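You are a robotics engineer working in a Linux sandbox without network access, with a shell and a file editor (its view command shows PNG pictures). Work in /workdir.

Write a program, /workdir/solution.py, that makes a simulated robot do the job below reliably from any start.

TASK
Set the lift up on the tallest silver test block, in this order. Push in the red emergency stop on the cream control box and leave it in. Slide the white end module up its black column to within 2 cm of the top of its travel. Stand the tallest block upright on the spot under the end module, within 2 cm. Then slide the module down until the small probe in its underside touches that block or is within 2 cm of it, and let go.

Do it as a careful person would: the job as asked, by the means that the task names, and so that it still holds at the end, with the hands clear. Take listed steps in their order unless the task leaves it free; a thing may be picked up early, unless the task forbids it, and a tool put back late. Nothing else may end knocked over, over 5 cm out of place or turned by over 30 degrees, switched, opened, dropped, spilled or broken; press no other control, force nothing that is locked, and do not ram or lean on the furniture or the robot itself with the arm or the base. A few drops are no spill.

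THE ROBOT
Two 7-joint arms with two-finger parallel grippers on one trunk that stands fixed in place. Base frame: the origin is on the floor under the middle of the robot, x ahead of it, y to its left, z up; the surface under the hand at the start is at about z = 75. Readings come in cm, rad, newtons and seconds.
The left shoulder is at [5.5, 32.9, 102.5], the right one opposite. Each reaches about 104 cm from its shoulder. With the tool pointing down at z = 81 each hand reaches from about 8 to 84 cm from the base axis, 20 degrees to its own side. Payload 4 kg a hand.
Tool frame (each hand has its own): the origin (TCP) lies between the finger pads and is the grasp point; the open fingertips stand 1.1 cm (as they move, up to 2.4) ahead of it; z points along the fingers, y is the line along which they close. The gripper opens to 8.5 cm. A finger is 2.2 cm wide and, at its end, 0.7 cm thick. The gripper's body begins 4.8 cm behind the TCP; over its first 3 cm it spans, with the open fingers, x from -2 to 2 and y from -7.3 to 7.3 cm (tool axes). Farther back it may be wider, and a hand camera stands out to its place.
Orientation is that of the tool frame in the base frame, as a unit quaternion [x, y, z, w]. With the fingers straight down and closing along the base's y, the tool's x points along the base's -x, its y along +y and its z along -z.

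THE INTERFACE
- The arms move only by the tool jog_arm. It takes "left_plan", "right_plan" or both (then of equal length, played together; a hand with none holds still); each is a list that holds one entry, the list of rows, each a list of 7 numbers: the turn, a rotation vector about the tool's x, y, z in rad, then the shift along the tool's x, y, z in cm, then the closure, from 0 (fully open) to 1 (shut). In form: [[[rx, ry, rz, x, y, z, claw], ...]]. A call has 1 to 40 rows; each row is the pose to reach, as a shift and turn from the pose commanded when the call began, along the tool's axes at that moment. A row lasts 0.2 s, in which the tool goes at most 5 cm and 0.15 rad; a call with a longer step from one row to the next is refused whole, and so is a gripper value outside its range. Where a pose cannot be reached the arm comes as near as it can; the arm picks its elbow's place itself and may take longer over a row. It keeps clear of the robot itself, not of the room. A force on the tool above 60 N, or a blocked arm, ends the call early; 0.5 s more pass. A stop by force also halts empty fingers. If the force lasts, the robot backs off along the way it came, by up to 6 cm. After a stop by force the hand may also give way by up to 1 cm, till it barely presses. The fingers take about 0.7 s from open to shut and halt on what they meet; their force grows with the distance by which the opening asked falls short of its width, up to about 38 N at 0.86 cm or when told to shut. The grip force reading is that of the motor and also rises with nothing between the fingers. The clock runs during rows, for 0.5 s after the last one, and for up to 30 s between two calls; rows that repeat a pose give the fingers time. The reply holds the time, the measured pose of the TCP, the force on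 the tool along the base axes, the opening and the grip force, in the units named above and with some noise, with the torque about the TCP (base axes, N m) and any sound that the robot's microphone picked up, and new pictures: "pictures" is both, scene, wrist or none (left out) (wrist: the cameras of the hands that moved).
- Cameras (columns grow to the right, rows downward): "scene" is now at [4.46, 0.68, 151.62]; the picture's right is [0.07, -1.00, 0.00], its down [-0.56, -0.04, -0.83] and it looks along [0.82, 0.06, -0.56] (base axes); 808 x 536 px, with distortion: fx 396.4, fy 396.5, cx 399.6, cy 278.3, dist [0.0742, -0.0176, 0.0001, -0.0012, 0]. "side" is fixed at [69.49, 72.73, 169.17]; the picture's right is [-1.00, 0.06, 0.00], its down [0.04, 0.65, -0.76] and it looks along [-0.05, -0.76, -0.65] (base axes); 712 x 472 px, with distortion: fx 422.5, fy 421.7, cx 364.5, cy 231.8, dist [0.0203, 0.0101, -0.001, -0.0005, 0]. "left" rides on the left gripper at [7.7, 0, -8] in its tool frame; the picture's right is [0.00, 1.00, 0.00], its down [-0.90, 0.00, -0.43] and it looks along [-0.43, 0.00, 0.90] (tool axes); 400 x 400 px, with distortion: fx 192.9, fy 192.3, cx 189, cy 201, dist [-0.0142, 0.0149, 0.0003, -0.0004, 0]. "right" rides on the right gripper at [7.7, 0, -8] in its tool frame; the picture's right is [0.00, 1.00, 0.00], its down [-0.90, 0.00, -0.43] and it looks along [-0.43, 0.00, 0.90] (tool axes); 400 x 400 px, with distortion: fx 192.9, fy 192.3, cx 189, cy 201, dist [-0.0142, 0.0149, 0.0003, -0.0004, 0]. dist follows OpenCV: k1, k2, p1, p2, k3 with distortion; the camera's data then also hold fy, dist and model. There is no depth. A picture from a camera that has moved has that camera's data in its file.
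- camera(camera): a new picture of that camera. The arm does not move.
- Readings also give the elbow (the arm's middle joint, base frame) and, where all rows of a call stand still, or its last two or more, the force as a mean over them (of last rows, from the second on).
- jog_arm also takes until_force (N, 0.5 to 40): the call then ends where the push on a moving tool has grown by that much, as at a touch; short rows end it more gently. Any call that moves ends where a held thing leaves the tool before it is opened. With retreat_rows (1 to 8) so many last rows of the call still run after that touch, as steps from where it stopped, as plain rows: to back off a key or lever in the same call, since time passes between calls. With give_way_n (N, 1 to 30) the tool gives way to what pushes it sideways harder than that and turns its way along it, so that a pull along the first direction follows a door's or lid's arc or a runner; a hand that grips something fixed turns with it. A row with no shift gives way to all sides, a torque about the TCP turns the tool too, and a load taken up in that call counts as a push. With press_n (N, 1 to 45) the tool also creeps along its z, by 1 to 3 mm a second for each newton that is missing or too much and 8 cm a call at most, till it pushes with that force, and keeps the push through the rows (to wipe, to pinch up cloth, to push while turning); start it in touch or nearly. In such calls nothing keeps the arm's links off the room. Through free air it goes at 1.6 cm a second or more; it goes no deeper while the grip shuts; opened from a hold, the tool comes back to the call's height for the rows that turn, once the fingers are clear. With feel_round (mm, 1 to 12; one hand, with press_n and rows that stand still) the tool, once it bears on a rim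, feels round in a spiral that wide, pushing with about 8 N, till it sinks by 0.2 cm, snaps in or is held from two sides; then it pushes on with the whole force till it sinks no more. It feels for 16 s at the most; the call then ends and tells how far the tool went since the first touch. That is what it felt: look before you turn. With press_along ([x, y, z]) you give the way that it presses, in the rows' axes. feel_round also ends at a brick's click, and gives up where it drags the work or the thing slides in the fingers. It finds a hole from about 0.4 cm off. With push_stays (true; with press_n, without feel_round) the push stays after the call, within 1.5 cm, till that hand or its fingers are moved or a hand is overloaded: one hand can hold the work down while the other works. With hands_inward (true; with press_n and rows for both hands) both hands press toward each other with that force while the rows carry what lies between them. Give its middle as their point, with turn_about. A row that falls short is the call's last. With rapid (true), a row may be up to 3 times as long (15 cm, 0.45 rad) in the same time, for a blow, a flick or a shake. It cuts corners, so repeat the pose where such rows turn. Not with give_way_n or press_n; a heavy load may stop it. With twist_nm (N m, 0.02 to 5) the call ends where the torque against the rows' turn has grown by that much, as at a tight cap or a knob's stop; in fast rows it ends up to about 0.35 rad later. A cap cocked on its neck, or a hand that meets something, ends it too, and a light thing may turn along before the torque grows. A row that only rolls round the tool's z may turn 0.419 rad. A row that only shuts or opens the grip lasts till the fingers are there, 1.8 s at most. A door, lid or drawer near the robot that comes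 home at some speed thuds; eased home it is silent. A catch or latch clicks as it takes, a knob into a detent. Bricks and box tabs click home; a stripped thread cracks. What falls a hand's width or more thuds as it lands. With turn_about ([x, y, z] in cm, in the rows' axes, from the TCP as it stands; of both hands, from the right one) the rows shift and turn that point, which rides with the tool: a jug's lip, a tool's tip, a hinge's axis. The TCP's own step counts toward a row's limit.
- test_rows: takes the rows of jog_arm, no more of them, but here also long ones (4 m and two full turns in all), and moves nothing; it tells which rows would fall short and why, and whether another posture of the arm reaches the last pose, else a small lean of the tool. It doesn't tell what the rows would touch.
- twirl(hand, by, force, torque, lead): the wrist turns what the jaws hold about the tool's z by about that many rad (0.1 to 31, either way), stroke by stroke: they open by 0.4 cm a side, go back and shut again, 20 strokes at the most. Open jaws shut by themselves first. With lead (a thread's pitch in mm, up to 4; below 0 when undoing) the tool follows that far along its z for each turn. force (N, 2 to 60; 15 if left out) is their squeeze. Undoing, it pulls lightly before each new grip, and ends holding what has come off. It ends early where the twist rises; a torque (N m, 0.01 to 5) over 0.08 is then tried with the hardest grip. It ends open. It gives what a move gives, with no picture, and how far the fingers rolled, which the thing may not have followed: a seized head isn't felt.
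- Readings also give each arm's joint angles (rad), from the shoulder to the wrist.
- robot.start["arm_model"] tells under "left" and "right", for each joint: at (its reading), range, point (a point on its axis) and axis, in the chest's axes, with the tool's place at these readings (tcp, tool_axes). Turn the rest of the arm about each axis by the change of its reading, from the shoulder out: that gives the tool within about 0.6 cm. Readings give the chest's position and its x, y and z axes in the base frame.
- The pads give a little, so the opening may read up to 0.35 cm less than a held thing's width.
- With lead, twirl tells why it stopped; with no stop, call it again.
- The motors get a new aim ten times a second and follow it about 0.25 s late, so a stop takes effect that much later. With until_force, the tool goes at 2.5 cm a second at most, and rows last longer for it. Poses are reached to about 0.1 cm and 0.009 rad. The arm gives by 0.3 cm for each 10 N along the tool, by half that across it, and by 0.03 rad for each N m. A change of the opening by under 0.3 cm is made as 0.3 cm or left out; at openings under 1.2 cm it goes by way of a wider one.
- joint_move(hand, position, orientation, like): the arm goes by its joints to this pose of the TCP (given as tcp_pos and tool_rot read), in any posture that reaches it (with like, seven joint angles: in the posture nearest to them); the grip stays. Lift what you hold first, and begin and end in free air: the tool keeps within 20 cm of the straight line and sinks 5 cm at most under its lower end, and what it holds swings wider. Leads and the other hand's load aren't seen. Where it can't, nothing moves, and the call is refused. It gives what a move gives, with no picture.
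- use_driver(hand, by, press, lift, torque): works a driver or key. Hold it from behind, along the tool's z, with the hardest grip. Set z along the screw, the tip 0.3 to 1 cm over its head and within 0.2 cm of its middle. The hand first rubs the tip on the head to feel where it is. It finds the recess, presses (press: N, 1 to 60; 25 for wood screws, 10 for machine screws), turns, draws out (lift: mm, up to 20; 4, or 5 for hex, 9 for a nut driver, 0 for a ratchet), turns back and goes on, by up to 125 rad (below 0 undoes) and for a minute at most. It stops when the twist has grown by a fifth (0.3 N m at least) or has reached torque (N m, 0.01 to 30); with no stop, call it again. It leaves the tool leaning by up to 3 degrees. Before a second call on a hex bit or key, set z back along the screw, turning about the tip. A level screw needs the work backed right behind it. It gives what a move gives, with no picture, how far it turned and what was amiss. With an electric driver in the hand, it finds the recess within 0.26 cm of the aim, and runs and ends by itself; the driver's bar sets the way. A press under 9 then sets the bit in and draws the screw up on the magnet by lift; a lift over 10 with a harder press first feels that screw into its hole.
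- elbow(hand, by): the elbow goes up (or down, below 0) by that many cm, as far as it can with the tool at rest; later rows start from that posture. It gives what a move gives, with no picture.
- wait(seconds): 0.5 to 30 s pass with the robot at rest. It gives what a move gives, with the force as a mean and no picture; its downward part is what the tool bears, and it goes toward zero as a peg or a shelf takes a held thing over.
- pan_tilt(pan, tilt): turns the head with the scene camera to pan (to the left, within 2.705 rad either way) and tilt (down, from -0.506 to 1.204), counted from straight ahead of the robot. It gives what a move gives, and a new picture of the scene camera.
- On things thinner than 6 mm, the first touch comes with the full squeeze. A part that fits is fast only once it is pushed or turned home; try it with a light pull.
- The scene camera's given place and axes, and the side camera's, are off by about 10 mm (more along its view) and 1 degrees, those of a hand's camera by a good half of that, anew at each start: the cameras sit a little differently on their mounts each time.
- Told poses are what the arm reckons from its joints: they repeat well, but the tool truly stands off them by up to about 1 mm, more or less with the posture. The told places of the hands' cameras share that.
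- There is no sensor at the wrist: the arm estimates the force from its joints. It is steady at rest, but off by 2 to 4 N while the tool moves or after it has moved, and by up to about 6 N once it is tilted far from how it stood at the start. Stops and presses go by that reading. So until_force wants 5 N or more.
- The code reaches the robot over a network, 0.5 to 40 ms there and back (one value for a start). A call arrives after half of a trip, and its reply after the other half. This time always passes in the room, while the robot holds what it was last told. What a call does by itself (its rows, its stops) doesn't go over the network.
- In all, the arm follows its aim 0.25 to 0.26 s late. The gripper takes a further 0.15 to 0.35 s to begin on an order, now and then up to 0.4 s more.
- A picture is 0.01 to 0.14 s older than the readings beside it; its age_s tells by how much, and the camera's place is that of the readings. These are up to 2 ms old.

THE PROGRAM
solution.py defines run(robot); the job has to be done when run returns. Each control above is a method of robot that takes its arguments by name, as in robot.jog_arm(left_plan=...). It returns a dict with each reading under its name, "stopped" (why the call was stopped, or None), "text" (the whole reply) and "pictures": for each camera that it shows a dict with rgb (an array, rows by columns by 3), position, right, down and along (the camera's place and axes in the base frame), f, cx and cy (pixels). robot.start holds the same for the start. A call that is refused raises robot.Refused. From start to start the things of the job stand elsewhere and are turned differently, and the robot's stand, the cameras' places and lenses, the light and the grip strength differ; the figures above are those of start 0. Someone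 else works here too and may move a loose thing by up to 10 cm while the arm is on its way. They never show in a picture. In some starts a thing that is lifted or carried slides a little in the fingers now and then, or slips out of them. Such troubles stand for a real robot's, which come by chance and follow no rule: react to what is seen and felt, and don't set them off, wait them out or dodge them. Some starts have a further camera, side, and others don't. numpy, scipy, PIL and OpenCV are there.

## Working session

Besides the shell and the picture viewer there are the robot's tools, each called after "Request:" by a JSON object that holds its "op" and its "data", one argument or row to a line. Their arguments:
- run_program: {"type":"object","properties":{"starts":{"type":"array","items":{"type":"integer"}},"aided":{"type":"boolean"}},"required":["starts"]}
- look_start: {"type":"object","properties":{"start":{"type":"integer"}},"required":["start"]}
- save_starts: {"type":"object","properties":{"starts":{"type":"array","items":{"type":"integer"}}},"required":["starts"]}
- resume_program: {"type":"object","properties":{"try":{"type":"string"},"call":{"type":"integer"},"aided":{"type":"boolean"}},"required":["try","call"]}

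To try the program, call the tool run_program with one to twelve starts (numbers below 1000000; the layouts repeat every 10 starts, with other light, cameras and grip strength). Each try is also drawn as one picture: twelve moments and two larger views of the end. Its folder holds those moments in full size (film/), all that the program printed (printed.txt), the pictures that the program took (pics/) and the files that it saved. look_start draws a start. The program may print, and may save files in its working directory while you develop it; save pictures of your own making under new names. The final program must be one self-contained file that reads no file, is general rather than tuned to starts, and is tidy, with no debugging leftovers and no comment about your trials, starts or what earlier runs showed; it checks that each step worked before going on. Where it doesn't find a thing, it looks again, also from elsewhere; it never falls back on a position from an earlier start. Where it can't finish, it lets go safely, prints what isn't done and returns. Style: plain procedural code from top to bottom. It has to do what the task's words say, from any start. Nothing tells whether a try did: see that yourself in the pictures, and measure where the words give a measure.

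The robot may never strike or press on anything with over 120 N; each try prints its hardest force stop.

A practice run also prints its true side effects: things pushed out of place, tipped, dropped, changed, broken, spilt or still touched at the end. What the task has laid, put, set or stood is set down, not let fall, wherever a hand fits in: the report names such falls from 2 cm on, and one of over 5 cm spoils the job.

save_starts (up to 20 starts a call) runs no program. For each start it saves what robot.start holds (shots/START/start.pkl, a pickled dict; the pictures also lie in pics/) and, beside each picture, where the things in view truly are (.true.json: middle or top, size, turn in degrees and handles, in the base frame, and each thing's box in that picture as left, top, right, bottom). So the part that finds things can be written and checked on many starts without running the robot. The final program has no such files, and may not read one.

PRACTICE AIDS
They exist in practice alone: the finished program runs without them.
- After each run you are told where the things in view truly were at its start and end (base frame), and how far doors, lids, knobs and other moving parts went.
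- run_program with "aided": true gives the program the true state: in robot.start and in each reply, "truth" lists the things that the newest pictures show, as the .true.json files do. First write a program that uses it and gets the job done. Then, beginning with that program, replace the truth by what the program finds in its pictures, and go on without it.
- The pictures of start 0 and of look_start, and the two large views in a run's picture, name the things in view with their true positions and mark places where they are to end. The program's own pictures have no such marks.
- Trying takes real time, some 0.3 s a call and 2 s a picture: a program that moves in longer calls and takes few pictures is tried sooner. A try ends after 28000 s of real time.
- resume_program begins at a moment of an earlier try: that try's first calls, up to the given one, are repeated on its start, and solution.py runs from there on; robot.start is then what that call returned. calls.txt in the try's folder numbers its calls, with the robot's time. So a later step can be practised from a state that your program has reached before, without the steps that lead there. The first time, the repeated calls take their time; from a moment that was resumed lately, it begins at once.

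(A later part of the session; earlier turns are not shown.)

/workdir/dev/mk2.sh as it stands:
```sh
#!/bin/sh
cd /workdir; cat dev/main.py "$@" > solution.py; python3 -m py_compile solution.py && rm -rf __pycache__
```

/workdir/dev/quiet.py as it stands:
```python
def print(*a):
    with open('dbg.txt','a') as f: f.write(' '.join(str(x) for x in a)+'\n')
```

Request:
{"op": "run_program", "data": {
  "starts": [100,101,102,103,104,105,106,107,108,109]
}}

```text
start 100: the program ran to its end; ended at 197 s after 85 calls; force stops 0; side effects: none; picture: runs/018_start100/film.png
truly, at the start (base frame, cm): emergency stop middle [70.1, 30.3, 81.5], slid to 0.0 (shut 0.0, open 0.7); end module middle [111.2, -8.1, 95.1], slid to 2.0 (shut 0.0, open 28.0); tall test block middle [66.8, -2.1, 80.5], turned -7.0 degrees; spot under the end module top [94.8, -6.5, 75.0], turned -90.0 degrees; network plug middle [33.4, -35.8, 76.2], turned -174.0 degrees; laptop lid middle [36.5, -55.9, 78.5], turned to -0.0 degrees (shut -1.0, open 135.0); short test block middle [55.0, 50.0, 78.7], turned -93.0 degrees; speed dial middle [64.2, 29.7, 80.4], turned to 70.0 degrees (shut 0.0, open 70.0); down button middle [63.8, 37.3, 79.8], slid to -0.0 (shut 0.0, open 0.3); probe button middle [64.1, 34.0, 79.8], slid to -0.0 (shut 0.0, open 0.3); laptop middle [36.9, -55.8, 76.8], turned -84.0 degrees; usb stick middle [51.4, 18.3, 75.4], turned -20.0 degrees; power switch middle [64.2, 41.8, 79.8], turned to 20.0 degrees (shut 0.0, open 20.0); up button middle [66.6, 37.6, 79.8], slid to -0.0 (shut 0.0, open 0.3); cycle button middle [67.0, 34.3, 79.8], slid to -0.0 (shut 0.0, open 0.3)
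truly, at the end (base frame, cm): emergency stop middle [70.1, 30.3, 80.8], slid to 0.7 (shut 0.0, open 0.7); end module middle [111.2, -8.1, 98.0], slid to 4.93 (shut 0.0, open 28.0); tall test block middle [94.9, -6.4, 80.5], turned 17.0 degrees; spot under the end module top [94.8, -6.5, 75.0], turned -90.0 degrees; short test block middle [55.0, 50.0, 78.7], turned -93.0 degrees; laptop lid middle [36.5, -55.9, 78.5], turned to -0.0 degrees (shut -1.0, open 135.0); laptop middle [36.9, -55.8, 76.8], turned -84.0 degrees; middle test block middle [63.0, 51.5, 79.5], turned -88.0 degrees; power switch middle [64.2, 41.8, 79.8], turned to 20.0 degrees (shut 0.0, open 20.0); down button middle [63.8, 37.3, 79.8], slid to -0.0 (shut 0.0, open 0.3); network plug tab middle [33.4, -35.9, 77.0], turned to -0.0 degrees (shut 0.0, open 14.0); network plug middle [33.4, -35.8, 76.2], turned -174.0 degrees; up button middle [66.6, 37.6, 79.8], slid to -0.0 (shut 0.0, open 0.3); probe button middle [64.1, 34.0, 79.8], slid to -0.0 (shut 0.0, open 0.3); cycle button middle [67.0, 34.3, 79.8], slid to -0.0 (shut 0.0, open 0.3); speed dial middle [64.2, 29.7, 80.4], turned to 70.0 degrees (shut 0.0, open 70.0)
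truly, parts that move: emergency stop slides from 0 (shut) to 7 (open) mm: 0 at the start, 0 to 7 on the way, 7 at the end; end module slides from 0 (shut) to 280 (open) mm: 20 at the start, 20 to 280 on the way, 49.3 at the end; laptop lid turns from -1 (shut) to 135 (open) degrees: -0 at the start, -0 to -0 on the way, -0 at the end; speed dial turns from 0 (shut) to 70 (open) degrees: 70 at the start, 70 to 70 on the way, 70 at the end; down button slides from 0 (shut) to 3 (open) mm: -0 at the start, -0 to -0 on the way, -0 at the end; probe button slides from 0 (shut) to 3 (open) mm: -0 at the start, -0 to -0 on the way, -0 at the end; power switch turns from 0 (shut) to 20 (open) degrees: 20 at the start, 20 to 20 on the way, 20 at the end; up button slides from 0 (shut) to 3 (open) mm: -0 at the start, -0 to -0 on the way, -0 at the end
Done: the block stands 0.1 cm off the spot, and the probe is 0.7 cm over it.

start 101: the program ran to its end; ended at 200 s after 87 calls; force stops 0; side effects: none; picture: runs/018_start101/film.png
truly, at the start (base frame, cm): emergency stop middle [70.1, 25.3, 81.5], slid to 0.0 (shut 0.0, open 0.7); end module middle [111.2, -13.1, 95.1], slid to 2.0 (shut 0.0, open 28.0); tall test block middle [63.4, -10.6, 80.5], turned -5.0 degrees; spot under the end module top [94.8, -11.5, 75.0], turned -90.0 degrees; network plug tab middle [33.4, -40.9, 77.0], turned to -0.0 degrees (shut 0.0, open 14.0); network plug middle [33.4, -40.8, 76.2], turned -174.0 degrees; short test block middle [55.0, 45.0, 78.7], turned -93.0 degrees; down button middle [63.8, 32.3, 79.8], slid to -0.0 (shut 0.0, open 0.3); power switch middle [64.2, 36.8, 79.8], turned to 20.0 degrees (shut 0.0, open 20.0); probe button middle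 [64.1, 29.0, 79.8], slid to -0.0 (shut 0.0, open 0.3); speed dial middle [64.2, 24.7, 80.4], turned to 70.0 degrees (shut 0.0, open 70.0); laptop lid middle [36.5, -60.9, 78.5], turned to -0.0 degrees (shut -1.0, open 135.0); middle test block middle [63.0, 46.5, 79.5], turned -88.0 degrees; up button middle [66.6, 32.6, 79.8], slid to -0.0 (shut 0.0, open 0.3); cycle button middle [67.0, 29.3, 79.8], slid to -0.0 (shut 0.0, open 0.3)
truly, at the end (base frame, cm): emergency stop middle [70.1, 25.3, 80.8], slid to 0.7 (shut 0.0, open 0.7); end module middle [111.2, -13.1, 98.3], slid to 5.21 (shut 0.0, open 28.0); tall test block middle [95.0, -11.5, 80.5], turned 14.0 degrees; spot under the end module top [94.8, -11.5, 75.0], turned -90.0 degrees; short test block middle [55.0, 45.0, 78.7], turned -93.0 degrees; laptop lid middle [36.5, -60.9, 78.5], turned to -0.0 degrees (shut -1.0, open 135.0); middle test block middle [63.0, 46.5, 79.5], turned -88.0 degrees; laptop middle [36.9, -60.8, 76.8], turned -84.0 degrees; network plug middle [33.4, -40.8, 76.2], turned -174.0 degrees; power switch middle [64.2, 36.8, 79.8], turned to 20.0 degrees (shut 0.0, open 20.0); down button middle [63.8, 32.3, 79.8], slid to -0.0 (shut 0.0, open 0.3); up button middle [66.6, 32.6, 79.8], slid to -0.0 (shut 0.0, open 0.3)
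truly, parts that move: emergency stop slides from 0 (shut) to 7 (open) mm: 0 at the start, 0 to 7 on the way, 7 at the end; end module slides from 0 (shut) to 280 (open) mm: 20 at the start, 20 to 280 on the way, 52.1 at the end; network plug tab turns from 0 (shut) to 14 (open) degrees: -0 at the start, -0 to -0 on the way, -0 at the end; down button slides from 0 (shut) to 3 (open) mm: -0 at the start, -0 to -0 on the way, -0 at the end; power switch turns from 0 (shut) to 20 (open) degrees: 20 at the start, 20 to 20 on the way, 20 at the end; probe button slides from 0 (shut) to 3 (open) mm: -0 at the start, -0 to -0 on the way, -0 at the end; speed dial turns from 0 (shut) to 70 (open) degrees: 70 at the start, 70 to 70 on the way, 70 at the end; laptop lid turns from -1 (shut) to 135 (open) degrees: -0 at the start, -0 to -0 on the way, -0 at the end
Done: the block stands 0.1 cm off the spot, and the probe is 0.9 cm over it.

start 102: the program ran to its end; ended at 194 s after 89 calls; force stops 0; side effects: none; picture: runs/018_start102/film.png
truly, at the start (base frame, cm): emergency stop middle [70.1, 25.3, 81.5], slid to 0.0 (shut 0.0, open 0.7); end module middle [111.2, -13.1, 95.1], slid to 2.0 (shut 0.0, open 28.0); tall test block middle [52.2, 5.2, 80.5], turned -3.0 degrees; spot under the end module top [94.8, -11.5, 75.0], turned -90.0 degrees; network plug tab middle [33.4, -40.9, 77.0], turned to -0.0 degrees (shut 0.0, open 14.0); network plug middle [33.4, -40.8, 76.2], turned -174.0 degrees; short test block middle [55.0, 45.0, 78.7], turned -93.0 degrees; down button middle [63.8, 32.3, 79.8], slid to -0.0 (shut 0.0, open 0.3); power switch middle [64.2, 36.8, 79.8], turned to 20.0 degrees (shut 0.0, open 20.0); probe button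 middle [64.1, 29.0, 79.8], slid to -0.0 (shut 0.0, open 0.3); speed dial middle [64.2, 24.7, 80.4], turned to 70.0 degrees (shut 0.0, open 70.0); laptop lid middle [36.5, -60.9, 78.5], turned to -0.0 degrees (shut -1.0, open 135.0); middle test block middle [63.0, 46.5, 79.5], turned -88.0 degrees; up button middle [66.6, 32.6, 79.8], slid to -0.0 (shut 0.0, open 0.3); cycle button middle [67.0, 29.3, 79.8], slid to -0.0 (shut 0.0, open 0.3)
truly, at the end (base frame, cm): emergency stop middle [70.1, 25.3, 80.8], slid to 0.7 (shut 0.0, open 0.7); end module middle [111.2, -13.1, 98.1], slid to 5.09 (shut 0.0, open 28.0); tall test block middle [94.9, -11.4, 80.5], turned 14.0 degrees; spot under the end module top [94.8, -11.5, 75.0], turned -90.0 degrees; short test block middle [55.0, 45.0, 78.7], turned -93.0 degrees; laptop lid middle [36.5, -60.9, 78.5], turned to -0.0 degrees (shut -1.0, open 135.0); middle test block middle [63.0, 46.5, 79.5], turned -88.0 degrees; laptop middle [36.9, -60.8, 76.8], turned -84.0 degrees; network plug middle [33.4, -40.8, 76.2], turned -174.0 degrees; power switch middle [64.2, 36.8, 79.8], turned to 20.0 degrees (shut 0.0, open 20.0); down button middle [63.8, 32.3, 79.8], slid to -0.0 (shut 0.0, open 0.3); up button middle [66.6, 32.6, 79.8], slid to -0.0 (shut 0.0, open 0.3)
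truly, parts that move: emergency stop slides from 0 (shut) to 7 (open) mm: 0 at the start, 0 to 7 on the way, 7 at the end; end module slides from 0 (shut) to 280 (open) mm: 20 at the start, 20 to 280 on the way, 50.9 at the end; network plug tab turns from 0 (shut) to 14 (open) degrees: -0 at the start, -0 to -0 on the way, -0 at the end; down button slides from 0 (shut) to 3 (open) mm: -0 at the start, -0 to -0 on the way, -0 at the end; power switch turns from 0 (shut) to 20 (open) degrees: 20 at the start, 20 to 20 on the way, 20 at the end; probe button slides from 0 (shut) to 3 (open) mm: -0 at the start, -0 to -0 on the way, -0 at the end; speed dial turns from 0 (shut) to 70 (open) degrees: 70 at the start, 70 to 70 on the way, 70 at the end; laptop lid turns from -1 (shut) to 135 (open) degrees: -0 at the start, -0 to -0 on the way, -0 at the end
Done: the block stands 0.1 cm off the spot, and the probe is 0.8 cm over it.

start 103: the program ran to its end; ended at 201 s after 86 calls; force stops 0; side effects: none; picture: runs/018_start103/film.png
truly, at the start (base frame, cm): emergency stop middle [70.1, 25.3, 81.5], slid to 0.0 (shut 0.0, open 0.7); end module middle [111.2, -13.1, 95.1], slid to 2.0 (shut 0.0, open 28.0); tall test block middle [65.6, -12.4, 80.5], turned -134.0 degrees; spot under the end module top [94.8, -11.5, 75.0], turned -90.0 degrees; network plug middle [33.4, -40.8, 76.2], turned -174.0 degrees; short test block middle [55.0, 45.0, 78.7], turned -93.0 degrees; down button middle [63.8, 32.3, 79.8], slid to -0.0 (shut 0.0, open 0.3); power switch middle [64.2, 36.8, 79.8], turned to 20.0 degrees (shut 0.0, open 20.0); probe button middle [64.1, 29.0, 79.8], slid to -0.0 (shut 0.0, open 0.3); speed dial middle [64.2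, 24.7, 80.4], turned to 70.0 degrees (shut 0.0, open 70.0); laptop lid middle [36.5, -60.9, 78.5], turned to -0.0 degrees (shut -1.0, open 135.0); middle test block middle [63.0, 46.5, 79.5], turned -88.0 degrees; up button middle [66.6, 32.6, 79.8], slid to -0.0 (shut 0.0, open 0.3); cycle button middle [67.0, 29.3, 79.8], slid to -0.0 (shut 0.0, open 0.3); usb stick middle [51.4, 13.3, 75.4], turned -20.0 degrees
truly, at the end (base frame, cm): emergency stop middle [70.1, 25.3, 80.8], slid to 0.7 (shut 0.0, open 0.7); end module middle [111.2, -13.1, 97.7], slid to 4.62 (shut 0.0, open 28.0); tall test block middle [95.1, -11.2, 80.5], turned -166.0 degrees; spot under the end module top [94.8, -11.5, 75.0], turned -90.0 degrees; short test block middle [55.0, 45.0, 78.7], turned -93.0 degrees; laptop lid middle [36.5, -60.9, 78.5], turned to -0.0 degrees (shut -1.0, open 135.0); middle test block middle [63.0, 46.5, 79.5], turned -88.0 degrees; laptop middle [36.9, -60.8, 76.8], turned -84.0 degrees; network plug tab middle [33.4, -40.9, 77.0], turned to -0.0 degrees (shut 0.0, open 14.0); network plug middle [33.4, -40.8, 76.2], turned -174.0 degrees; power switch middle [64.2, 36.8, 79.8], turned to 20.0 degrees (shut 0.0, open 20.0); down button middle [63.8, 32.3, 79.8], slid to -0.0 (shut 0.0, open 0.3); up button middle [66.6, 32.6, 79.8], slid to -0.0 (shut 0.0, open 0.3)
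truly, parts that move: emergency stop slides from 0 (shut) to 7 (open) mm: 0 at the start, 0 to 7 on the way, 7 at the end; end module slides from 0 (shut) to 280 (open) mm: 20 at the start, 19.9 to 280 on the way, 46.2 at the end; down button slides from 0 (shut) to 3 (open) mm: -0 at the start, -0 to -0 on the way, -0 at the end; power switch turns from 0 (shut) to 20 (open) degrees: 20 at the start, 20 to 20 on the way, 20 at the end; probe button slides from 0 (shut) to 3 (open) mm: -0 at the start, -0 to -0 on the way, -0 at the end; speed dial turns from 0 (shut) to 70 (open) degrees: 70 at the start, 70 to 70 on the way, 70 at the end; laptop lid turns from -1 (shut) to 135 (open) degrees: -0 at the start, -0 to -0 on the way, -0 at the end; up button slides from 0 (shut) to 3 (open) mm: -0 at the start, -0 to -0 on the way, -0 at the end
Done: the block stands 0.3 cm off the spot, and the probe is 0.5 cm over it.

start 104: the program ran to its end; ended at 214 s after 98 calls; force stops 0; side effects: none; picture: runs/018_start104/film.png
truly, at the start (base frame, cm): emergency stop middle [70.1, 20.3, 81.5], slid to 0.0 (shut 0.0, open 0.7); end module middle [111.2, -18.1, 95.1], slid to 2.0 (shut 0.0, open 28.0); tall test block middle [51.2, -14.3, 80.5], turned -123.0 degrees; spot under the end module top [94.8, -16.5, 75.0], turned -90.0 degrees; network plug middle [33.4, -45.8, 76.2], turned -174.0 degrees; short test block middle [55.0, 40.0, 78.7], turned -93.0 degrees; power switch middle [64.2, 31.8, 79.8], turned to 20.0 degrees (shut 0.0, open 20.0); down button middle [63.8, 27.3, 79.8], slid to -0.0 (shut 0.0, open 0.3); middle test block middle [63.0, 41.5, 79.5], turned -88.0 degrees; probe button middle [64.1, 24.0, 79.8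], slid to -0.0 (shut 0.0, open 0.3); speed dial middle [64.2, 19.7, 80.4], turned to 70.0 degrees (shut 0.0, open 70.0); up button middle [66.6, 27.6, 79.8], slid to -0.0 (shut 0.0, open 0.3)
truly, at the end (base frame, cm): emergency stop middle [70.1, 20.3, 80.8], slid to 0.7 (shut 0.0, open 0.7); end module middle [111.2, -18.1, 98.1], slid to 5.0 (shut 0.0, open 28.0); tall test block middle [94.8, -16.4, 80.5], turned -170.0 degrees; spot under the end module top [94.8, -16.5, 75.0], turned -90.0 degrees; short test block middle [55.0, 40.0, 78.7], turned -93.0 degrees; laptop lid middle [36.5, -65.9, 78.5], turned to -0.0 degrees (shut -1.0, open 135.0); network plug middle [33.4, -45.8, 76.2], turned -174.0 degrees; middle test block middle [63.0, 41.5, 79.5], turned -88.0 degrees; laptop middle [36.9, -65.8, 76.8], turned -84.0 degrees; power switch middle [64.2, 31.8, 79.8], turned to 20.0 degrees (shut 0.0, open 20.0)
truly, parts that move: emergency stop slides from 0 (shut) to 7 (open) mm: 0 at the start, 0 to 7 on the way, 7 at the end; end module slides from 0 (shut) to 280 (open) mm: 20 at the start, 20 to 280 on the way, 50 at the end; power switch turns from 0 (shut) to 20 (open) degrees: 20 at the start, 20 to 20 on the way, 20 at the end; down button slides from 0 (shut) to 3 (open) mm: -0 at the start, -0 to -0 on the way, -0 at the end; probe button slides from 0 (shut) to 3 (open) mm: -0 at the start, -0 to -0 on the way, -0 at the end; speed dial turns from 0 (shut) to 70 (open) degrees: 70 at the start, 70 to 70 on the way, 70 at the end; up button slides from 0 (shut) to 3 (open) mm: -0 at the start, -0 to -0 on the way, -0 at the end; laptop lid turns from -1 (shut) to 135 (open) degrees: -0 at the start, -0 to -0 on the way, -0 at the end
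Done: the block stands 0.2 cm off the spot, and the probe is 0.8 cm over it.

start 105: the program ran to its end; ended at 189 s after 87 calls; force stops 0; side effects: none; picture: runs/018_start105/film.png
truly, at the start (base frame, cm): emergency stop middle [70.1, 30.3, 81.5], slid to 0.0 (shut 0.0, open 0.7); end module middle [111.2, -8.1, 95.1], slid to 2.0 (shut 0.0, open 28.0); tall test block middle [64.1, 8.5, 80.5], turned -170.0 degrees; spot under the end module top [94.8, -6.5, 75.0], turned -90.0 degrees; network plug tab middle [33.4, -35.9, 77.0], turned to -0.0 degrees (shut 0.0, open 14.0); network plug middle [33.4, -35.8, 76.2], turned -174.0 degrees; laptop lid middle [36.5, -55.9, 78.5], turned to -0.0 degrees (shut -1.0, open 135.0); short test block middle [55.0, 50.0, 78.7], turned -93.0 degrees; speed dial middle [64.2, 29.7, 80.4], turned to 70.0 degrees (shut 0.0, open 70.0); down button middle [63.8, 37.3, 79.8], slid to -0.0 (shut 0.0, open 0.3); probe button middle [64.1, 34.0, 79.8], slid to -0.0 (shut 0.0, open 0.3); laptop middle [36.9, -55.8, 76.8], turned -84.0 degrees; usb stick middle [51.4, 18.3, 75.4], turned -20.0 degrees; power switch middle [64.2, 41.8, 79.8], turned to 20.0 degrees (shut 0.0, open 20.0); up button middle [66.6, 37.6, 79.8], slid to -0.0 (shut 0.0, open 0.3); cycle button middle [67.0, 34.3, 79.8], slid to -0.0 (shut 0.0, open 0.3)
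truly, at the end (base frame, cm): emergency stop middle [70.1, 30.3, 80.8], slid to 0.7 (shut 0.0, open 0.7); end module middle [111.2, -8.1, 98.2], slid to 5.15 (shut 0.0, open 28.0); tall test block middle [94.8, -6.3, 80.5], turned -164.0 degrees; spot under the end module top [94.8, -6.5, 75.0], turned -90.0 degrees; laptop lid middle [36.5, -55.9, 78.5], turned to -0.0 degrees (shut -1.0, open 135.0); short test block middle [55.0, 50.0, 78.7], turned -93.0 degrees; laptop middle [36.9, -55.8, 76.8], turned -84.0 degrees; middle test block middle [63.0, 51.5, 79.5], turned -88.0 degrees; power switch middle [64.2, 41.8, 79.8], turned to 20.0 degrees (shut 0.0, open 20.0); down button middle [63.8, 37.3, 79.8], slid to -0.0 (shut 0.0, open 0.3); network plug middle [33.4, -35.8, 76.2], turned -174.0 degrees; up button middle [66.6, 37.6, 79.8], slid to -0.0 (shut 0.0, open 0.3); probe button middle [64.1, 34.0, 79.8], slid to -0.0 (shut 0.0, open 0.3); cycle button middle [67.0, 34.3, 79.8], slid to -0.0 (shut 0.0, open 0.3); speed dial middle [64.2, 29.7, 80.4], turned to 70.0 degrees (shut 0.0, open 70.0)
truly, parts that move: emergency stop slides from 0 (shut) to 7 (open) mm: 0 at the start, 0 to 7 on the way, 7 at the end; end module slides from 0 (shut) to 280 (open) mm: 20 at the start, 20 to 280 on the way, 51.5 at the end; network plug tab turns from 0 (shut) to 14 (open) degrees: -0 at the start, -0 to -0 on the way, -0 at the end; laptop lid turns from -1 (shut) to 135 (open) degrees: -0 at the start, -0 to -0 on the way, -0 at the end; speed dial turns from 0 (shut) to 70 (open) degrees: 70 at the start, 70 to 70 on the way, 70 at the end; down button slides from 0 (shut) to 3 (open) mm: -0 at the start, -0 to -0 on the way, -0 at the end; probe button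 slides from 0 (shut) to 3 (open) mm: -0 at the start, -0 to -0 on the way, -0 at the end; power switch turns from 0 (shut) to 20 (open) degrees: 20 at the start, 20 to 20 on the way, 20 at the end
Done: the block stands 0.2 cm off the spot, and the probe is 0.8 cm over it.

start 106: the program ran to its end; ended at 183 s after 87 calls; force stops 0; side effects: none; picture: runs/018_start106/film.png
truly, at the start (base frame, cm): emergency stop middle [70.1, 20.3, 81.5], slid to 0.0 (shut 0.0, open 0.7); end module middle [111.2, -18.1, 95.1], slid to 2.0 (shut 0.0, open 28.0); tall test block middle [64.8, -5.0, 80.5], turned -36.0 degrees; spot under the end module top [94.8, -16.5, 75.0], turned -90.0 degrees; network plug tab middle [33.4, -45.9, 77.0], turned to -0.0 degrees (shut 0.0, open 14.0); network plug middle [33.4, -45.8, 76.2], turned -174.0 degrees; short test block middle [55.0, 40.0, 78.7], turned -93.0 degrees; power switch middle [64.2, 31.8, 79.8], turned to 20.0 degrees (shut 0.0, open 20.0); down button middle [63.8, 27.3, 79.8], slid to -0.0 (shut 0.0, open 0.3); middle test block middle [63.0, 41.5, 79.5], turned -88.0 degrees; probe button middle [64.1, 24.0, 79.8], slid to -0.0 (shut 0.0, open 0.3); speed dial middle [64.2, 19.7, 80.4], turned to 70.0 degrees (shut 0.0, open 70.0); up button middle [66.6, 27.6, 79.8], slid to -0.0 (shut 0.0, open 0.3)
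truly, at the end (base frame, cm): emergency stop middle [70.1, 20.3, 80.8], slid to 0.7 (shut 0.0, open 0.7); end module middle [111.2, -18.1, 98.2], slid to 5.12 (shut 0.0, open 28.0); tall test block middle [95.0, -16.3, 80.5], turned -79.0 degrees; spot under the end module top [94.8, -16.5, 75.0], turned -90.0 degrees; short test block middle [55.0, 40.0, 78.7], turned -93.0 degrees; laptop lid middle [36.5, -65.9, 78.5], turned to -0.0 degrees (shut -1.0, open 135.0); network plug tab middle [33.4, -45.9, 77.0], turned to -0.0 degrees (shut 0.0, open 14.0); network plug middle [33.4, -45.8, 76.2], turned -174.0 degrees; middle test block middle [63.0, 41.5, 79.5], turned -88.0 degrees; laptop middle [36.9, -65.8, 76.8], turned -84.0 degrees; power switch middle [64.2, 31.8, 79.8], turned to 20.0 degrees (shut 0.0, open 20.0)
truly, parts that move: emergency stop slides from 0 (shut) to 7 (open) mm: 0 at the start, 0 to 7 on the way, 7 at the end; end module slides from 0 (shut) to 280 (open) mm: 20 at the start, 20 to 280 on the way, 51.2 at the end; network plug tab turns from 0 (shut) to 14 (open) degrees: -0 at the start, -0 to -0 on the way, -0 at the end; power switch turns from 0 (shut) to 20 (open) degrees: 20 at the start, 20 to 20 on the way, 20 at the end; down button slides from 0 (shut) to 3 (open) mm: -0 at the start, -0 to -0 on the way, -0 at the end; probe button slides from 0 (shut) to 3 (open) mm: -0 at the start, -0 to -0 on the way, -0 at the end; speed dial turns from 0 (shut) to 70 (open) degrees: 70 at the start, 70 to 70 on the way, 70 at the end; up button slides from 0 (shut) to 3 (open) mm: -0 at the start, -0 to -0 on the way, -0 at the end
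Done: the block stands 0.1 cm off the spot, and the probe is 0.9 cm over it.

start 107: the program ran to its end; ended at 200 s after 93 calls; force stops 1, the hardest at 60 N; side effects: none; picture: runs/018_start107/film.png
truly, at the start (base frame, cm): emergency stop middle [70.1, 30.3, 81.5], slid to 0.0 (shut 0.0, open 0.7); end module middle [111.2, -8.1, 95.1], slid to 2.0 (shut 0.0, open 28.0); tall test block middle [64.2, -5.2, 80.5], turned -72.0 degrees; spot under the end module top [94.8, -6.5, 75.0], turned -90.0 degrees; network plug tab middle [33.4, -35.9, 77.0], turned to -0.0 degrees (shut 0.0, open 14.0); network plug middle [33.4, -35.8, 76.2], turned -174.0 degrees; laptop lid middle [36.5, -55.9, 78.5], turned to -0.0 degrees (shut -1.0, open 135.0); short test block middle [55.0, 50.0, 78.7], turned -93.0 degrees; speed dial middle [64.2, 29.7, 80.4], turned to 70.0 degrees (shut 0.0, open 70.0); down button middle [63.8, 37.3, 79.8], slid to -0.0 (shut 0.0, open 0.3); probe button middle [64.1, 34.0, 79.8], slid to -0.0 (shut 0.0, open 0.3); laptop middle [36.9, -55.8, 76.8], turned -84.0 degrees; usb stick middle [51.4, 18.3, 75.4], turned -20.0 degrees; power switch middle [64.2, 41.8, 79.8], turned to 20.0 degrees (shut 0.0, open 20.0); up button middle [66.6, 37.6, 79.8], slid to -0.0 (shut 0.0, open 0.3); cycle button middle [67.0, 34.3, 79.8], slid to -0.0 (shut 0.0, open 0.3)
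truly, at the end (base frame, cm): emergency stop middle [70.1, 30.3, 80.8], slid to 0.7 (shut 0.0, open 0.7); end module middle [111.2, -8.1, 98.2], slid to 5.11 (shut 0.0, open 28.0); tall test block middle [95.1, -6.6, 80.5], turned -73.0 degrees; spot under the end module top [94.8, -6.5, 75.0], turned -90.0 degrees; laptop lid middle [36.5, -55.9, 78.5], turned to -0.0 degrees (shut -1.0, open 135.0); short test block middle [55.0, 50.0, 78.7], turned -93.0 degrees; laptop middle [36.9, -55.8, 76.8], turned -84.0 degrees; middle test block middle [63.0, 51.5, 79.5], turned -88.0 degrees; power switch middle [64.2, 41.8, 79.8], turned to 20.0 degrees (shut 0.0, open 20.0); down button middle [63.8, 37.3, 79.8], slid to -0.0 (shut 0.0, open 0.3); network plug middle [33.4, -35.8, 76.2], turned -174.0 degrees; up button middle [66.6, 37.6, 79.8], slid to -0.0 (shut 0.0, open 0.3); probe button middle [64.1, 34.0, 79.8], slid to -0.0 (shut 0.0, open 0.3); cycle button middle [67.0, 34.3, 79.8], slid to -0.0 (shut 0.0, open 0.3); speed dial middle [64.2, 29.7, 80.4], turned to 70.0 degrees (shut 0.0, open 70.0)
truly, parts that move: emergency stop slides from 0 (shut) to 7 (open) mm: 0 at the start, 0 to 7 on the way, 7 at the end; end module slides from 0 (shut) to 280 (open) mm: 20 at the start, 20 to 280 on the way, 51.1 at the end; network plug tab turns from 0 (shut) to 14 (open) degrees: -0 at the start, -0 to -0 on the way, -0 at the end; laptop lid turns from -1 (shut) to 135 (open) degrees: -0 at the start, -0 to -0 on the way, -0 at the end; speed dial turns from 0 (shut) to 70 (open) degrees: 70 at the start, 70 to 70 on the way, 70 at the end; down button slides from 0 (shut) to 3 (open) mm: -0 at the start, -0 to -0 on the way, -0 at the end; probe button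 slides from 0 (shut) to 3 (open) mm: -0 at the start, -0 to -0 on the way, -0 at the end; power switch turns from 0 (shut) to 20 (open) degrees: 20 at the start, 20 to 20 on the way, 20 at the end
Done: the block stands 0.1 cm off the spot, and the probe is 0.8 cm over it.

start 108: the program ran to its end; ended at 192 s after 89 calls; force stops 0; side effects: none; picture: runs/018_start108/film.png
truly, at the start (base frame, cm): emergency stop middle [70.1, 20.3, 81.5], slid to 0.0 (shut 0.0, open 0.7); end module middle [111.2, -18.1, 95.1], slid to 2.0 (shut 0.0, open 28.0); tall test block middle [51.2, 0.8, 80.5], turned 95.0 degrees; spot under the end module top [94.8, -16.5, 75.0], turned -90.0 degrees; network plug tab middle [33.4, -45.9, 77.0], turned to -0.0 degrees (shut 0.0, open 14.0); network plug middle [33.4, -45.8, 76.2], turned -174.0 degrees; short test block middle [55.0, 40.0, 78.7], turned -93.0 degrees; power switch middle [64.2, 31.8, 79.8], turned to 20.0 degrees (shut 0.0, open 20.0); down button middle [63.8, 27.3, 79.8], slid to -0.0 (shut 0.0, open 0.3); middle test block middle [63.0, 41.5, 79.5], turned -88.0 degrees; probe button middle [64.1, 24.0, 79.8], slid to -0.0 (shut 0.0, open 0.3); speed dial middle [64.2, 19.7, 80.4], turned to 70.0 degrees (shut 0.0, open 70.0); up button middle [66.6, 27.6, 79.8], slid to -0.0 (shut 0.0, open 0.3)
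truly, at the end (base frame, cm): emergency stop middle [70.1, 20.3, 80.8], slid to 0.7 (shut 0.0, open 0.7); end module middle [111.2, -18.1, 98.2], slid to 5.12 (shut 0.0, open 28.0); tall test block middle [94.8, -16.5, 80.5], turned 100.0 degrees; spot under the end module top [94.8, -16.5, 75.0], turned -90.0 degrees; short test block middle [55.0, 40.0, 78.7], turned -93.0 degrees; laptop lid middle [36.5, -65.9, 78.5], turned to -0.0 degrees (shut -1.0, open 135.0); network plug tab middle [33.4, -45.9, 77.0], turned to -0.0 degrees (shut 0.0, open 14.0); network plug middle [33.4, -45.8, 76.2], turned -174.0 degrees; middle test block middle [63.0, 41.5, 79.5], turned -88.0 degrees; laptop middle [36.9, -65.8, 76.8], turned -84.0 degrees; power switch middle [64.2, 31.8, 79.8], turned to 20.0 degrees (shut 0.0, open 20.0)
truly, parts that move: emergency stop slides from 0 (shut) to 7 (open) mm: 0 at the start, 0 to 7 on the way, 7 at the end; end module slides from 0 (shut) to 280 (open) mm: 20 at the start, 20 to 280 on the way, 51.2 at the end; network plug tab turns from 0 (shut) to 14 (open) degrees: -0 at the start, -0 to -0 on the way, -0 at the end; power switch turns from 0 (shut) to 20 (open) degrees: 20 at the start, 20 to 20 on the way, 20 at the end; down button slides from 0 (shut) to 3 (open) mm: -0 at the start, -0 to -0 on the way, -0 at the end; probe button slides from 0 (shut) to 3 (open) mm: -0 at the start, -0 to -0 on the way, -0 at the end; speed dial turns from 0 (shut) to 70 (open) degrees: 70 at the start, 70 to 70 on the way, 70 at the end; up button slides from 0 (shut) to 3 (open) mm: -0 at the start, -0 to -0 on the way, -0 at the end
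Done: the block stands 0.2 cm off the spot, and the probe is 0.7 cm over it.

start 109: the program ran to its end; ended at 196 s after 90 calls; force stops 0; side effects: none; picture: runs/018_start109/film.png
truly, at the start (base frame, cm): emergency stop middle [70.1, 25.3, 81.5], slid to 0.0 (shut 0.0, open 0.7); end module middle [111.2, -13.1, 95.1], slid to 2.0 (shut 0.0, open 28.0); tall test block middle [62.5, -2.4, 80.5], turned 180.0 degrees; spot under the end module top [94.8, -11.5, 75.0], turned -90.0 degrees; network plug middle [33.4, -40.8, 76.2], turned -174.0 degrees; short test block middle [55.0, 45.0, 78.7], turned -93.0 degrees; down button middle [63.8, 32.3, 79.8], slid to -0.0 (shut 0.0, open 0.3); power switch middle [64.2, 36.8, 79.8], turned to 20.0 degrees (shut 0.0, open 20.0); probe button middle [64.1, 29.0, 79.8], slid to -0.0 (shut 0.0, open 0.3); speed dial middle [64.2, 24.7, 80.4], turned to 70.0 degrees (shut 0.0, open 70.0); laptop lid middle [36.5, -60.9, 78.5], turned to -0.0 degrees (shut -1.0, open 135.0); middle test block middle [63.0, 46.5, 79.5], turned -88.0 degrees; up button middle [66.6, 32.6, 79.8], slid to -0.0 (shut 0.0, open 0.3); cycle button middle [67.0, 29.3, 79.8], slid to -0.0 (shut 0.0, open 0.3)
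truly, at the end (base frame, cm): emergency stop middle [70.1, 25.3, 80.8], slid to 0.7 (shut 0.0, open 0.7); end module middle [111.2, -13.1, 98.2], slid to 5.11 (shut 0.0, open 28.0); tall test block middle [94.8, -11.4, 80.5], turned -166.0 degrees; spot under the end module top [94.8, -11.5, 75.0], turned -90.0 degrees; short test block middle [55.0, 45.0, 78.7], turned -93.0 degrees; laptop lid middle [36.5, -60.9, 78.5], turned to -0.0 degrees (shut -1.0, open 135.0); middle test block middle [63.0, 46.5, 79.5], turned -88.0 degrees; laptop middle [36.9, -60.8, 76.8], turned -84.0 degrees; network plug tab middle [33.4, -40.9, 77.0], turned to -0.0 degrees (shut 0.0, open 14.0); network plug middle [33.4, -40.8, 76.2], turned -174.0 degrees; power switch middle [64.2, 36.8, 79.8], turned to 20.0 degrees (shut 0.0, open 20.0); down button middle [63.8, 32.3, 79.8], slid to -0.0 (shut 0.0, open 0.3); up button middle [66.6, 32.6, 79.8], slid to -0.0 (shut 0.0, open 0.3)
truly, parts that move: emergency stop slides from 0 (shut) to 7 (open) mm: 0 at the start, 0 to 7 on the way, 7 at the end; end module slides from 0 (shut) to 280 (open) mm: 20 at the start, 20 to 280 on the way, 51.1 at the end; down button slides from 0 (shut) to 3 (open) mm: -0 at the start, -0 to -0 on the way, -0 at the end; power switch turns from 0 (shut) to 20 (open) degrees: 20 at the start, 20 to 20 on the way, 20 at the end; probe button slides from 0 (shut) to 3 (open) mm: -0 at the start, -0 to -0 on the way, -0 at the end; speed dial turns from 0 (shut) to 70 (open) degrees: 70 at the start, 70 to 70 on the way, 70 at the end; laptop lid turns from -1 (shut) to 135 (open) degrees: -0 at the start, -0 to -0 on the way, -0 at the end; up button slides from 0 (shut) to 3 (open) mm: -0 at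 the start, -0 to -0 on the way, -0 at the end
Done: the block stands 0.2 cm off the spot, and the probe is 0.7 cm over it.
```

```bash
cd /workdir; ls runs/018_start107 runs/018_start107/film; cut -c1-230 runs/018_start107/calls.txt | head -100
```

```text
runs/018_start107:
calls.txt
film
film.png
pics
printed.txt
solution.py

runs/018_start107/film:
00_0s.png
01_17s.png
02_33s.png
03_51s.png
04_66s.png
05_84s.png
06_98s.png
07_111s.png
08_128s.png
09_151s.png
10_169s.png
11_200s.png
1 8.1 s joint_move
2 15.5 s joint_move
3 16.6 s pan_tilt
4 24.4 s joint_move
5 24.4 s camera
6 27.0 s jog_arm
7 27.0 s camera
8 32.6 s joint_move
9 34.1 s jog_arm
10 35.8 s jog_arm
11 35.8 s camera
12 37.5 s jog_arm
13 41.1 s jog_arm
14 42.3 s jog_arm
15 42.3 s camera
16 44.0 s jog_arm
17 45.5 s jog_arm
18 49.9 s joint_move
19 51.3 s pan_tilt
20 58.4 s joint_move
21 58.4 s camera
22 61.6 s joint_move
23 61.6 s camera
24 62.6 s jog_arm
25 66.3 s jog_arm
26 67.9 s jog_arm
27 69.4 s jog_arm
28 70.9 s jog_arm
29 72.5 s jog_arm
30 74.0 s jog_arm
31 75.6 s jog_arm
32 77.1 s jog_arm
33 78.6 s jog_arm
34 80.1 s jog_arm
35 81.6 s jog_arm
36 83.0 s jog_arm
37 84.5 s jog_arm
38 85.6 s jog_arm
39 87.5 s jog_arm
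40 89.2 s jog_arm
41 89.2 s camera
42 90.7 s jog_arm
43 98.0 s joint_move
44 99.5 s pan_tilt
45 101.5 s pan_tilt
46 110.8 s joint_move
47 110.8 s camera
48 114.0 s jog_arm
49 114.0 s camera
50 118.3 s joint_move
51 121.5 s joint_move
52 121.6 s camera
53 123.7 s jog_arm
54 123.7 s camera
55 128.0 s joint_move
56 128.0 s camera
57 129.7 s jog_arm
58 129.7 s camera
59 135.0 s joint_move
60 141.1 s joint_move
61 141.1 s camera
62 142.8 s jog_arm
63 142.9 s camera
64 143.7 s jog_arm
65 147.2 s jog_arm
66 149.4 s jog_arm
67 149.4 s camera
68 150.9 s jog_arm
69 152.8 s jog_arm
70 152.8 s camera
71 154.8 s jog_arm
72 154.8 s camera
73 156.9 s jog_arm
74 157.0 s camera
75 159.5 s jog_arm
76 161.2 s jog_arm
77 162.8 s jog_arm
78 162.8 s camera
79 164.6 s jog_arm
80 169.4 s joint_move
81 169.4 s camera
82 170.5 s jog_arm
83 173.8 s jog_arm
84 175.7 s jog_arm
85 185.5 s jog_arm
86 186.7 s jog_arm
87 188.2 s jog_arm
88 189.8 s jog_arm
89 189.8 s camera
90 191.4 s jog_arm
91 192.8 s joint_move
92 192.9 s camera
93 200.0 s joint_move
```

```bash
cd /workdir; dev/mk2.sh dev/trace.py
```

```text
(no output)
```

Request:
{"op": "run_program", "data": {
  "starts": [107,104],
  "aided": true
}}

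```text
start 107: the program ran to its end; ended at 217 s after 98 calls; force stops 0; side effects: none; picture: runs/019_start107/film.png
truly, at the start (base frame, cm): emergency stop middle [70.1, 30.3, 81.5], slid to 0.0 (shut 0.0, open 0.7); end module middle [111.2, -8.1, 95.1], slid to 2.0 (shut 0.0, open 28.0); tall test block middle [64.2, -5.2, 80.5], turned -72.0 degrees; spot under the end module top [94.8, -6.5, 75.0], turned -90.0 degrees; network plug tab middle [33.4, -35.9, 77.0], turned to -0.0 degrees (shut 0.0, open 14.0); network plug middle [33.4, -35.8, 76.2], turned -174.0 degrees; laptop lid middle [36.5, -55.9, 78.5], turned to -0.0 degrees (shut -1.0, open 135.0); short test block middle [55.0, 50.0, 78.7], turned -93.0 degrees; speed dial middle [64.2, 29.7, 80.4], turned to 70.0 degrees (shut 0.0, open 70.0); down button middle [63.8, 37.3, 79.8], slid to -0.0 (shut 0.0, open 0.3); probe button middle [64.1, 34.0, 79.8], slid to -0.0 (shut 0.0, open 0.3); laptop middle [36.9, -55.8, 76.8], turned -84.0 degrees; usb stick middle [51.4, 18.3, 75.4], turned -20.0 degrees; power switch middle [64.2, 41.8, 79.8], turned to 20.0 degrees (shut 0.0, open 20.0); up button middle [66.6, 37.6, 79.8], slid to -0.0 (shut 0.0, open 0.3); cycle button middle [67.0, 34.3, 79.8], slid to -0.0 (shut 0.0, open 0.3)
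truly, at the end (base frame, cm): emergency stop middle [70.1, 30.3, 80.8], slid to 0.7 (shut 0.0, open 0.7); end module middle [111.2, -8.1, 97.9], slid to 4.88 (shut 0.0, open 28.0); tall test block middle [94.9, -6.5, 80.5], turned -164.0 degrees; spot under the end module top [94.8, -6.5, 75.0], turned -90.0 degrees; short test block middle [55.0, 50.0, 78.7], turned -93.0 degrees; laptop lid middle [36.5, -55.9, 78.5], turned to -0.0 degrees (shut -1.0, open 135.0); laptop middle [36.9, -55.8, 76.8], turned -84.0 degrees; middle test block middle [63.0, 51.5, 79.5], turned -88.0 degrees; power switch middle [64.2, 41.8, 79.8], turned to 20.0 degrees (shut 0.0, open 20.0); down button middle [63.8, 37.3, 79.8], slid to -0.0 (shut 0.0, open 0.3); network plug middle [33.4, -35.8, 76.2], turned -174.0 degrees; up button middle [66.6, 37.6, 79.8], slid to -0.0 (shut 0.0, open 0.3); probe button middle [64.1, 34.0, 79.8], slid to -0.0 (shut 0.0, open 0.3); cycle button middle [67.0, 34.3, 79.8], slid to -0.0 (shut 0.0, open 0.3); speed dial middle [64.2, 29.7, 80.4], turned to 70.0 degrees (shut 0.0, open 70.0)
truly, parts that move: emergency stop slides from 0 (shut) to 7 (open) mm: 0 at the start, 0 to 7 on the way, 7 at the end; end module slides from 0 (shut) to 280 (open) mm: 20 at the start, 20 to 280 on the way, 48.8 at the end; network plug tab turns from 0 (shut) to 14 (open) degrees: -0 at the start, -0 to -0 on the way, -0 at the end; laptop lid turns from -1 (shut) to 135 (open) degrees: -0 at the start, -0 to -0 on the way, -0 at the end; speed dial turns from 0 (shut) to 70 (open) degrees: 70 at the start, 70 to 70 on the way, 70 at the end; down button slides from 0 (shut) to 3 (open) mm: -0 at the start, -0 to -0 on the way, -0 at the end; probe button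 slides from 0 (shut) to 3 (open) mm: -0 at the start, -0 to -0 on the way, -0 at the end; power switch turns from 0 (shut) to 20 (open) degrees: 20 at the start, 20 to 20 on the way, 20 at the end
Done: the block stands 0.2 cm off the spot, and the probe is 0.6 cm over it.

start 104: the program ran to its end; ended at 214 s after 98 calls; force stops 0; side effects: none; picture: runs/019_start104/film.png
truly, at the start (base frame, cm): emergency stop middle [70.1, 20.3, 81.5], slid to 0.0 (shut 0.0, open 0.7); end module middle [111.2, -18.1, 95.1], slid to 2.0 (shut 0.0, open 28.0); tall test block middle [51.2, -14.3, 80.5], turned -123.0 degrees; spot under the end module top [94.8, -16.5, 75.0], turned -90.0 degrees; network plug middle [33.4, -45.8, 76.2], turned -174.0 degrees; short test block middle [55.0, 40.0, 78.7], turned -93.0 degrees; power switch middle [64.2, 31.8, 79.8], turned to 20.0 degrees (shut 0.0, open 20.0); down button middle [63.8, 27.3, 79.8], slid to -0.0 (shut 0.0, open 0.3); middle test block middle [63.0, 41.5, 79.5], turned -88.0 degrees; probe button middle [64.1, 24.0, 79.8], slid to -0.0 (shut 0.0, open 0.3); speed dial middle [64.2, 19.7, 80.4], turned to 70.0 degrees (shut 0.0, open 70.0); up button middle [66.6, 27.6, 79.8], slid to -0.0 (shut 0.0, open 0.3)
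truly, at the end (base frame, cm): emergency stop middle [70.1, 20.3, 80.8], slid to 0.7 (shut 0.0, open 0.7); end module middle [111.2, -18.1, 98.1], slid to 5.07 (shut 0.0, open 28.0); tall test block middle [94.8, -16.4, 80.5], turned -170.0 degrees; spot under the end module top [94.8, -16.5, 75.0], turned -90.0 degrees; short test block middle [55.0, 40.0, 78.7], turned -93.0 degrees; laptop lid middle [36.5, -65.9, 78.5], turned to -0.0 degrees (shut -1.0, open 135.0); network plug middle [33.4, -45.8, 76.2], turned -174.0 degrees; middle test block middle [63.0, 41.5, 79.5], turned -88.0 degrees; laptop middle [36.9, -65.8, 76.8], turned -84.0 degrees; power switch middle [64.2, 31.8, 79.8], turned to 20.0 degrees (shut 0.0, open 20.0)
truly, parts that move: emergency stop slides from 0 (shut) to 7 (open) mm: 0 at the start, 0 to 7 on the way, 7 at the end; end module slides from 0 (shut) to 280 (open) mm: 20 at the start, 20 to 280 on the way, 50.7 at the end; power switch turns from 0 (shut) to 20 (open) degrees: 20 at the start, 20 to 20 on the way, 20 at the end; down button slides from 0 (shut) to 3 (open) mm: -0 at the start, -0 to -0 on the way, -0 at the end; probe button slides from 0 (shut) to 3 (open) mm: -0 at the start, -0 to -0 on the way, -0 at the end; speed dial turns from 0 (shut) to 70 (open) degrees: 70 at the start, 70 to 70 on the way, 70 at the end; up button slides from 0 (shut) to 3 (open) mm: -0 at the start, -0 to -0 on the way, -0 at the end; laptop lid turns from -1 (shut) to 135 (open) degrees: -0 at the start, -0 to -0 on the way, -0 at the end
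Done: the block stands 0.2 cm off the spot, and the probe is 0.8 cm over it.
```

```bash
cd /workdir; grep -h "until_force=25" runs/01[1-9]*/dbg.txt | sed 's/.*| //; s/q\[[^]]*\]//' | cut -c1-220; echo; grep -v "^fit_block\|^square_tops\|held fit" runs/019_start104/dbg.txt | sed -n '/locate_tallest/,/place_block/p' | sed 's/q\[[^]]*\]//' | cut -c1-170 | grep -v "^    "; cat > solution.py <<'E'
def run(robot):
    print(robot.start['text'][:700])
E
```

```text
t42.0 [70.19, 25.6, 84.28] F[-0.2, -0.3, 3.8] w0.0  click stopped in row 16 (left hand): the force on the tool changed by as much as was asked; the commanded pose now l
t44.5 [69.9, 25.39, 84.44] F[0.1, -3.2, 6.4] w0.0  click stopped in row 13 (left hand): the force on the tool changed by as much as was asked; the commanded pose now l
t41.6 [69.87, 25.59, 84.46] F[-2.5, 0.3, 4.0] w0.0  click stopped in row 14 (left hand): the force on the tool changed by as much as was asked; the commanded pose now l
t43.8 [70.25, 20.29, 84.37] F[-1.7, -0.2, 3.9] w0.0  click stopped in row 16 (left hand): the force on the tool changed by as much as was asked; the commanded pose now l
t46.3 [70.28, 30.4, 84.33] F[-1.7, 0.1, 4.3] w0.0  click stopped in row 16 (left hand): the force on the tool changed by as much as was asked; the commanded pose now l
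t46.5 [70.13, 20.45, 84.34] F[-2.2, -1.5, 4.0] w0.0  click stopped in row 15 (left hand): the force on the tool changed by as much as was asked; the commanded pose now l
t46.1 [70.22, 30.41, 84.39] F[-0.6, 2.1, 1.8] w0.0  click stopped in row 15 (left hand): the force on the tool changed by as much as was asked; the commanded pose now l
t46.0 [70.09, 20.32, 84.39] F[0.1, -1.7, 2.8] w0.0  click stopped in row 15 (left hand): the force on the tool changed by as much as was asked; the commanded pose now l
t46.2 [70.24, 25.41, 84.39] F[-2.5, -1.1, 5.1] w0.0  click stopped in row 16 (left hand): the force on the tool changed by as much as was asked; the commanded pose now l
t46.1 [69.89, 20.46, 84.42] F[-0.6, 0.7, 3.3] w0.0  click stopped in row 14 (left hand): the force on the tool changed by as much as was asked; the commanded pose now l
t42.0 [70.19, 25.38, 84.39] F[-3.1, 0.1, 3.8] w0.0  click stopped in row 16 (left hand): the force on the tool changed by as much as was asked; the commanded pose now l
t48.7 [70.14, 25.54, 84.3] F[-0.6, -1.1, 2.6] w0.0  click stopped in row 15 (left hand): the force on the tool changed by as much as was asked; the commanded pose now l
t66.9 [70.17, 30.59, 84.35] F[0.0, 2.0, 4.2] w0.0  click stopped in row 16 (left hand): the force on the tool changed by as much as was asked; the commanded pose now l
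t48.1 [70.23, 30.54, 84.34] F[-0.2, 2.0, 7.2] w0.0  click stopped in row 16 (left hand): the force on the tool changed by as much as was asked; the commanded pose now l
t48.0 [70.24, 30.51, 84.34] F[-2.2, 1.7, 5.8] w0.0  click stopped in row 16 (left hand): the force on the tool changed by as much as was asked; the commanded pose now l
t47.4 [69.84, 20.43, 84.26] F[-0.8, 0.5, 3.2] w0.0  click stopped in row 15 (left hand): the force on the tool changed by as much as was asked; the commanded pose now l
t41.5 [70.26, 30.34, 84.4] F[-1.4, -0.1, 3.5] w0.0  click stopped in row 16 (left hand): the force on the tool changed by as much as was asked; the commanded pose now l

locate_tallest( [94.98, -16.58, 109.85] ) -> {top=[51.42, -14.31, 85.93] yaw=1.02 score=1.93}
take_block( right {top=[51.42, -14.31, 85.93] yaw=1.02 score=1.93} ) -> [{top=[51.37, -14.23, 85.91] yaw=0.99 score=1.66} True]
held_top( right ) -> [51.42, -14.32, 85.9]
held_top( right ) -> [65.91, -15.07, 87.4]
held_top( right ) -> [80.49, -15.89, 87.52]
held_top( right ) -> [94.9, -16.51, 87.46]
carry_block( right {top=[51.37, -14.23, 85.91] yaw=0.99 score=1.66} [94.98, -16.58, 109.85] ) -> {top=[94.9, -16.51, 85.91] yaw=0.18 score=1.66}
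place_block( {tip=[94.98, -16.58, 109.85] az=-0.10 score=1.59} ) -> {top=[94.95, -16.52, 86.01] yaw=0.17 score=1.96}
```

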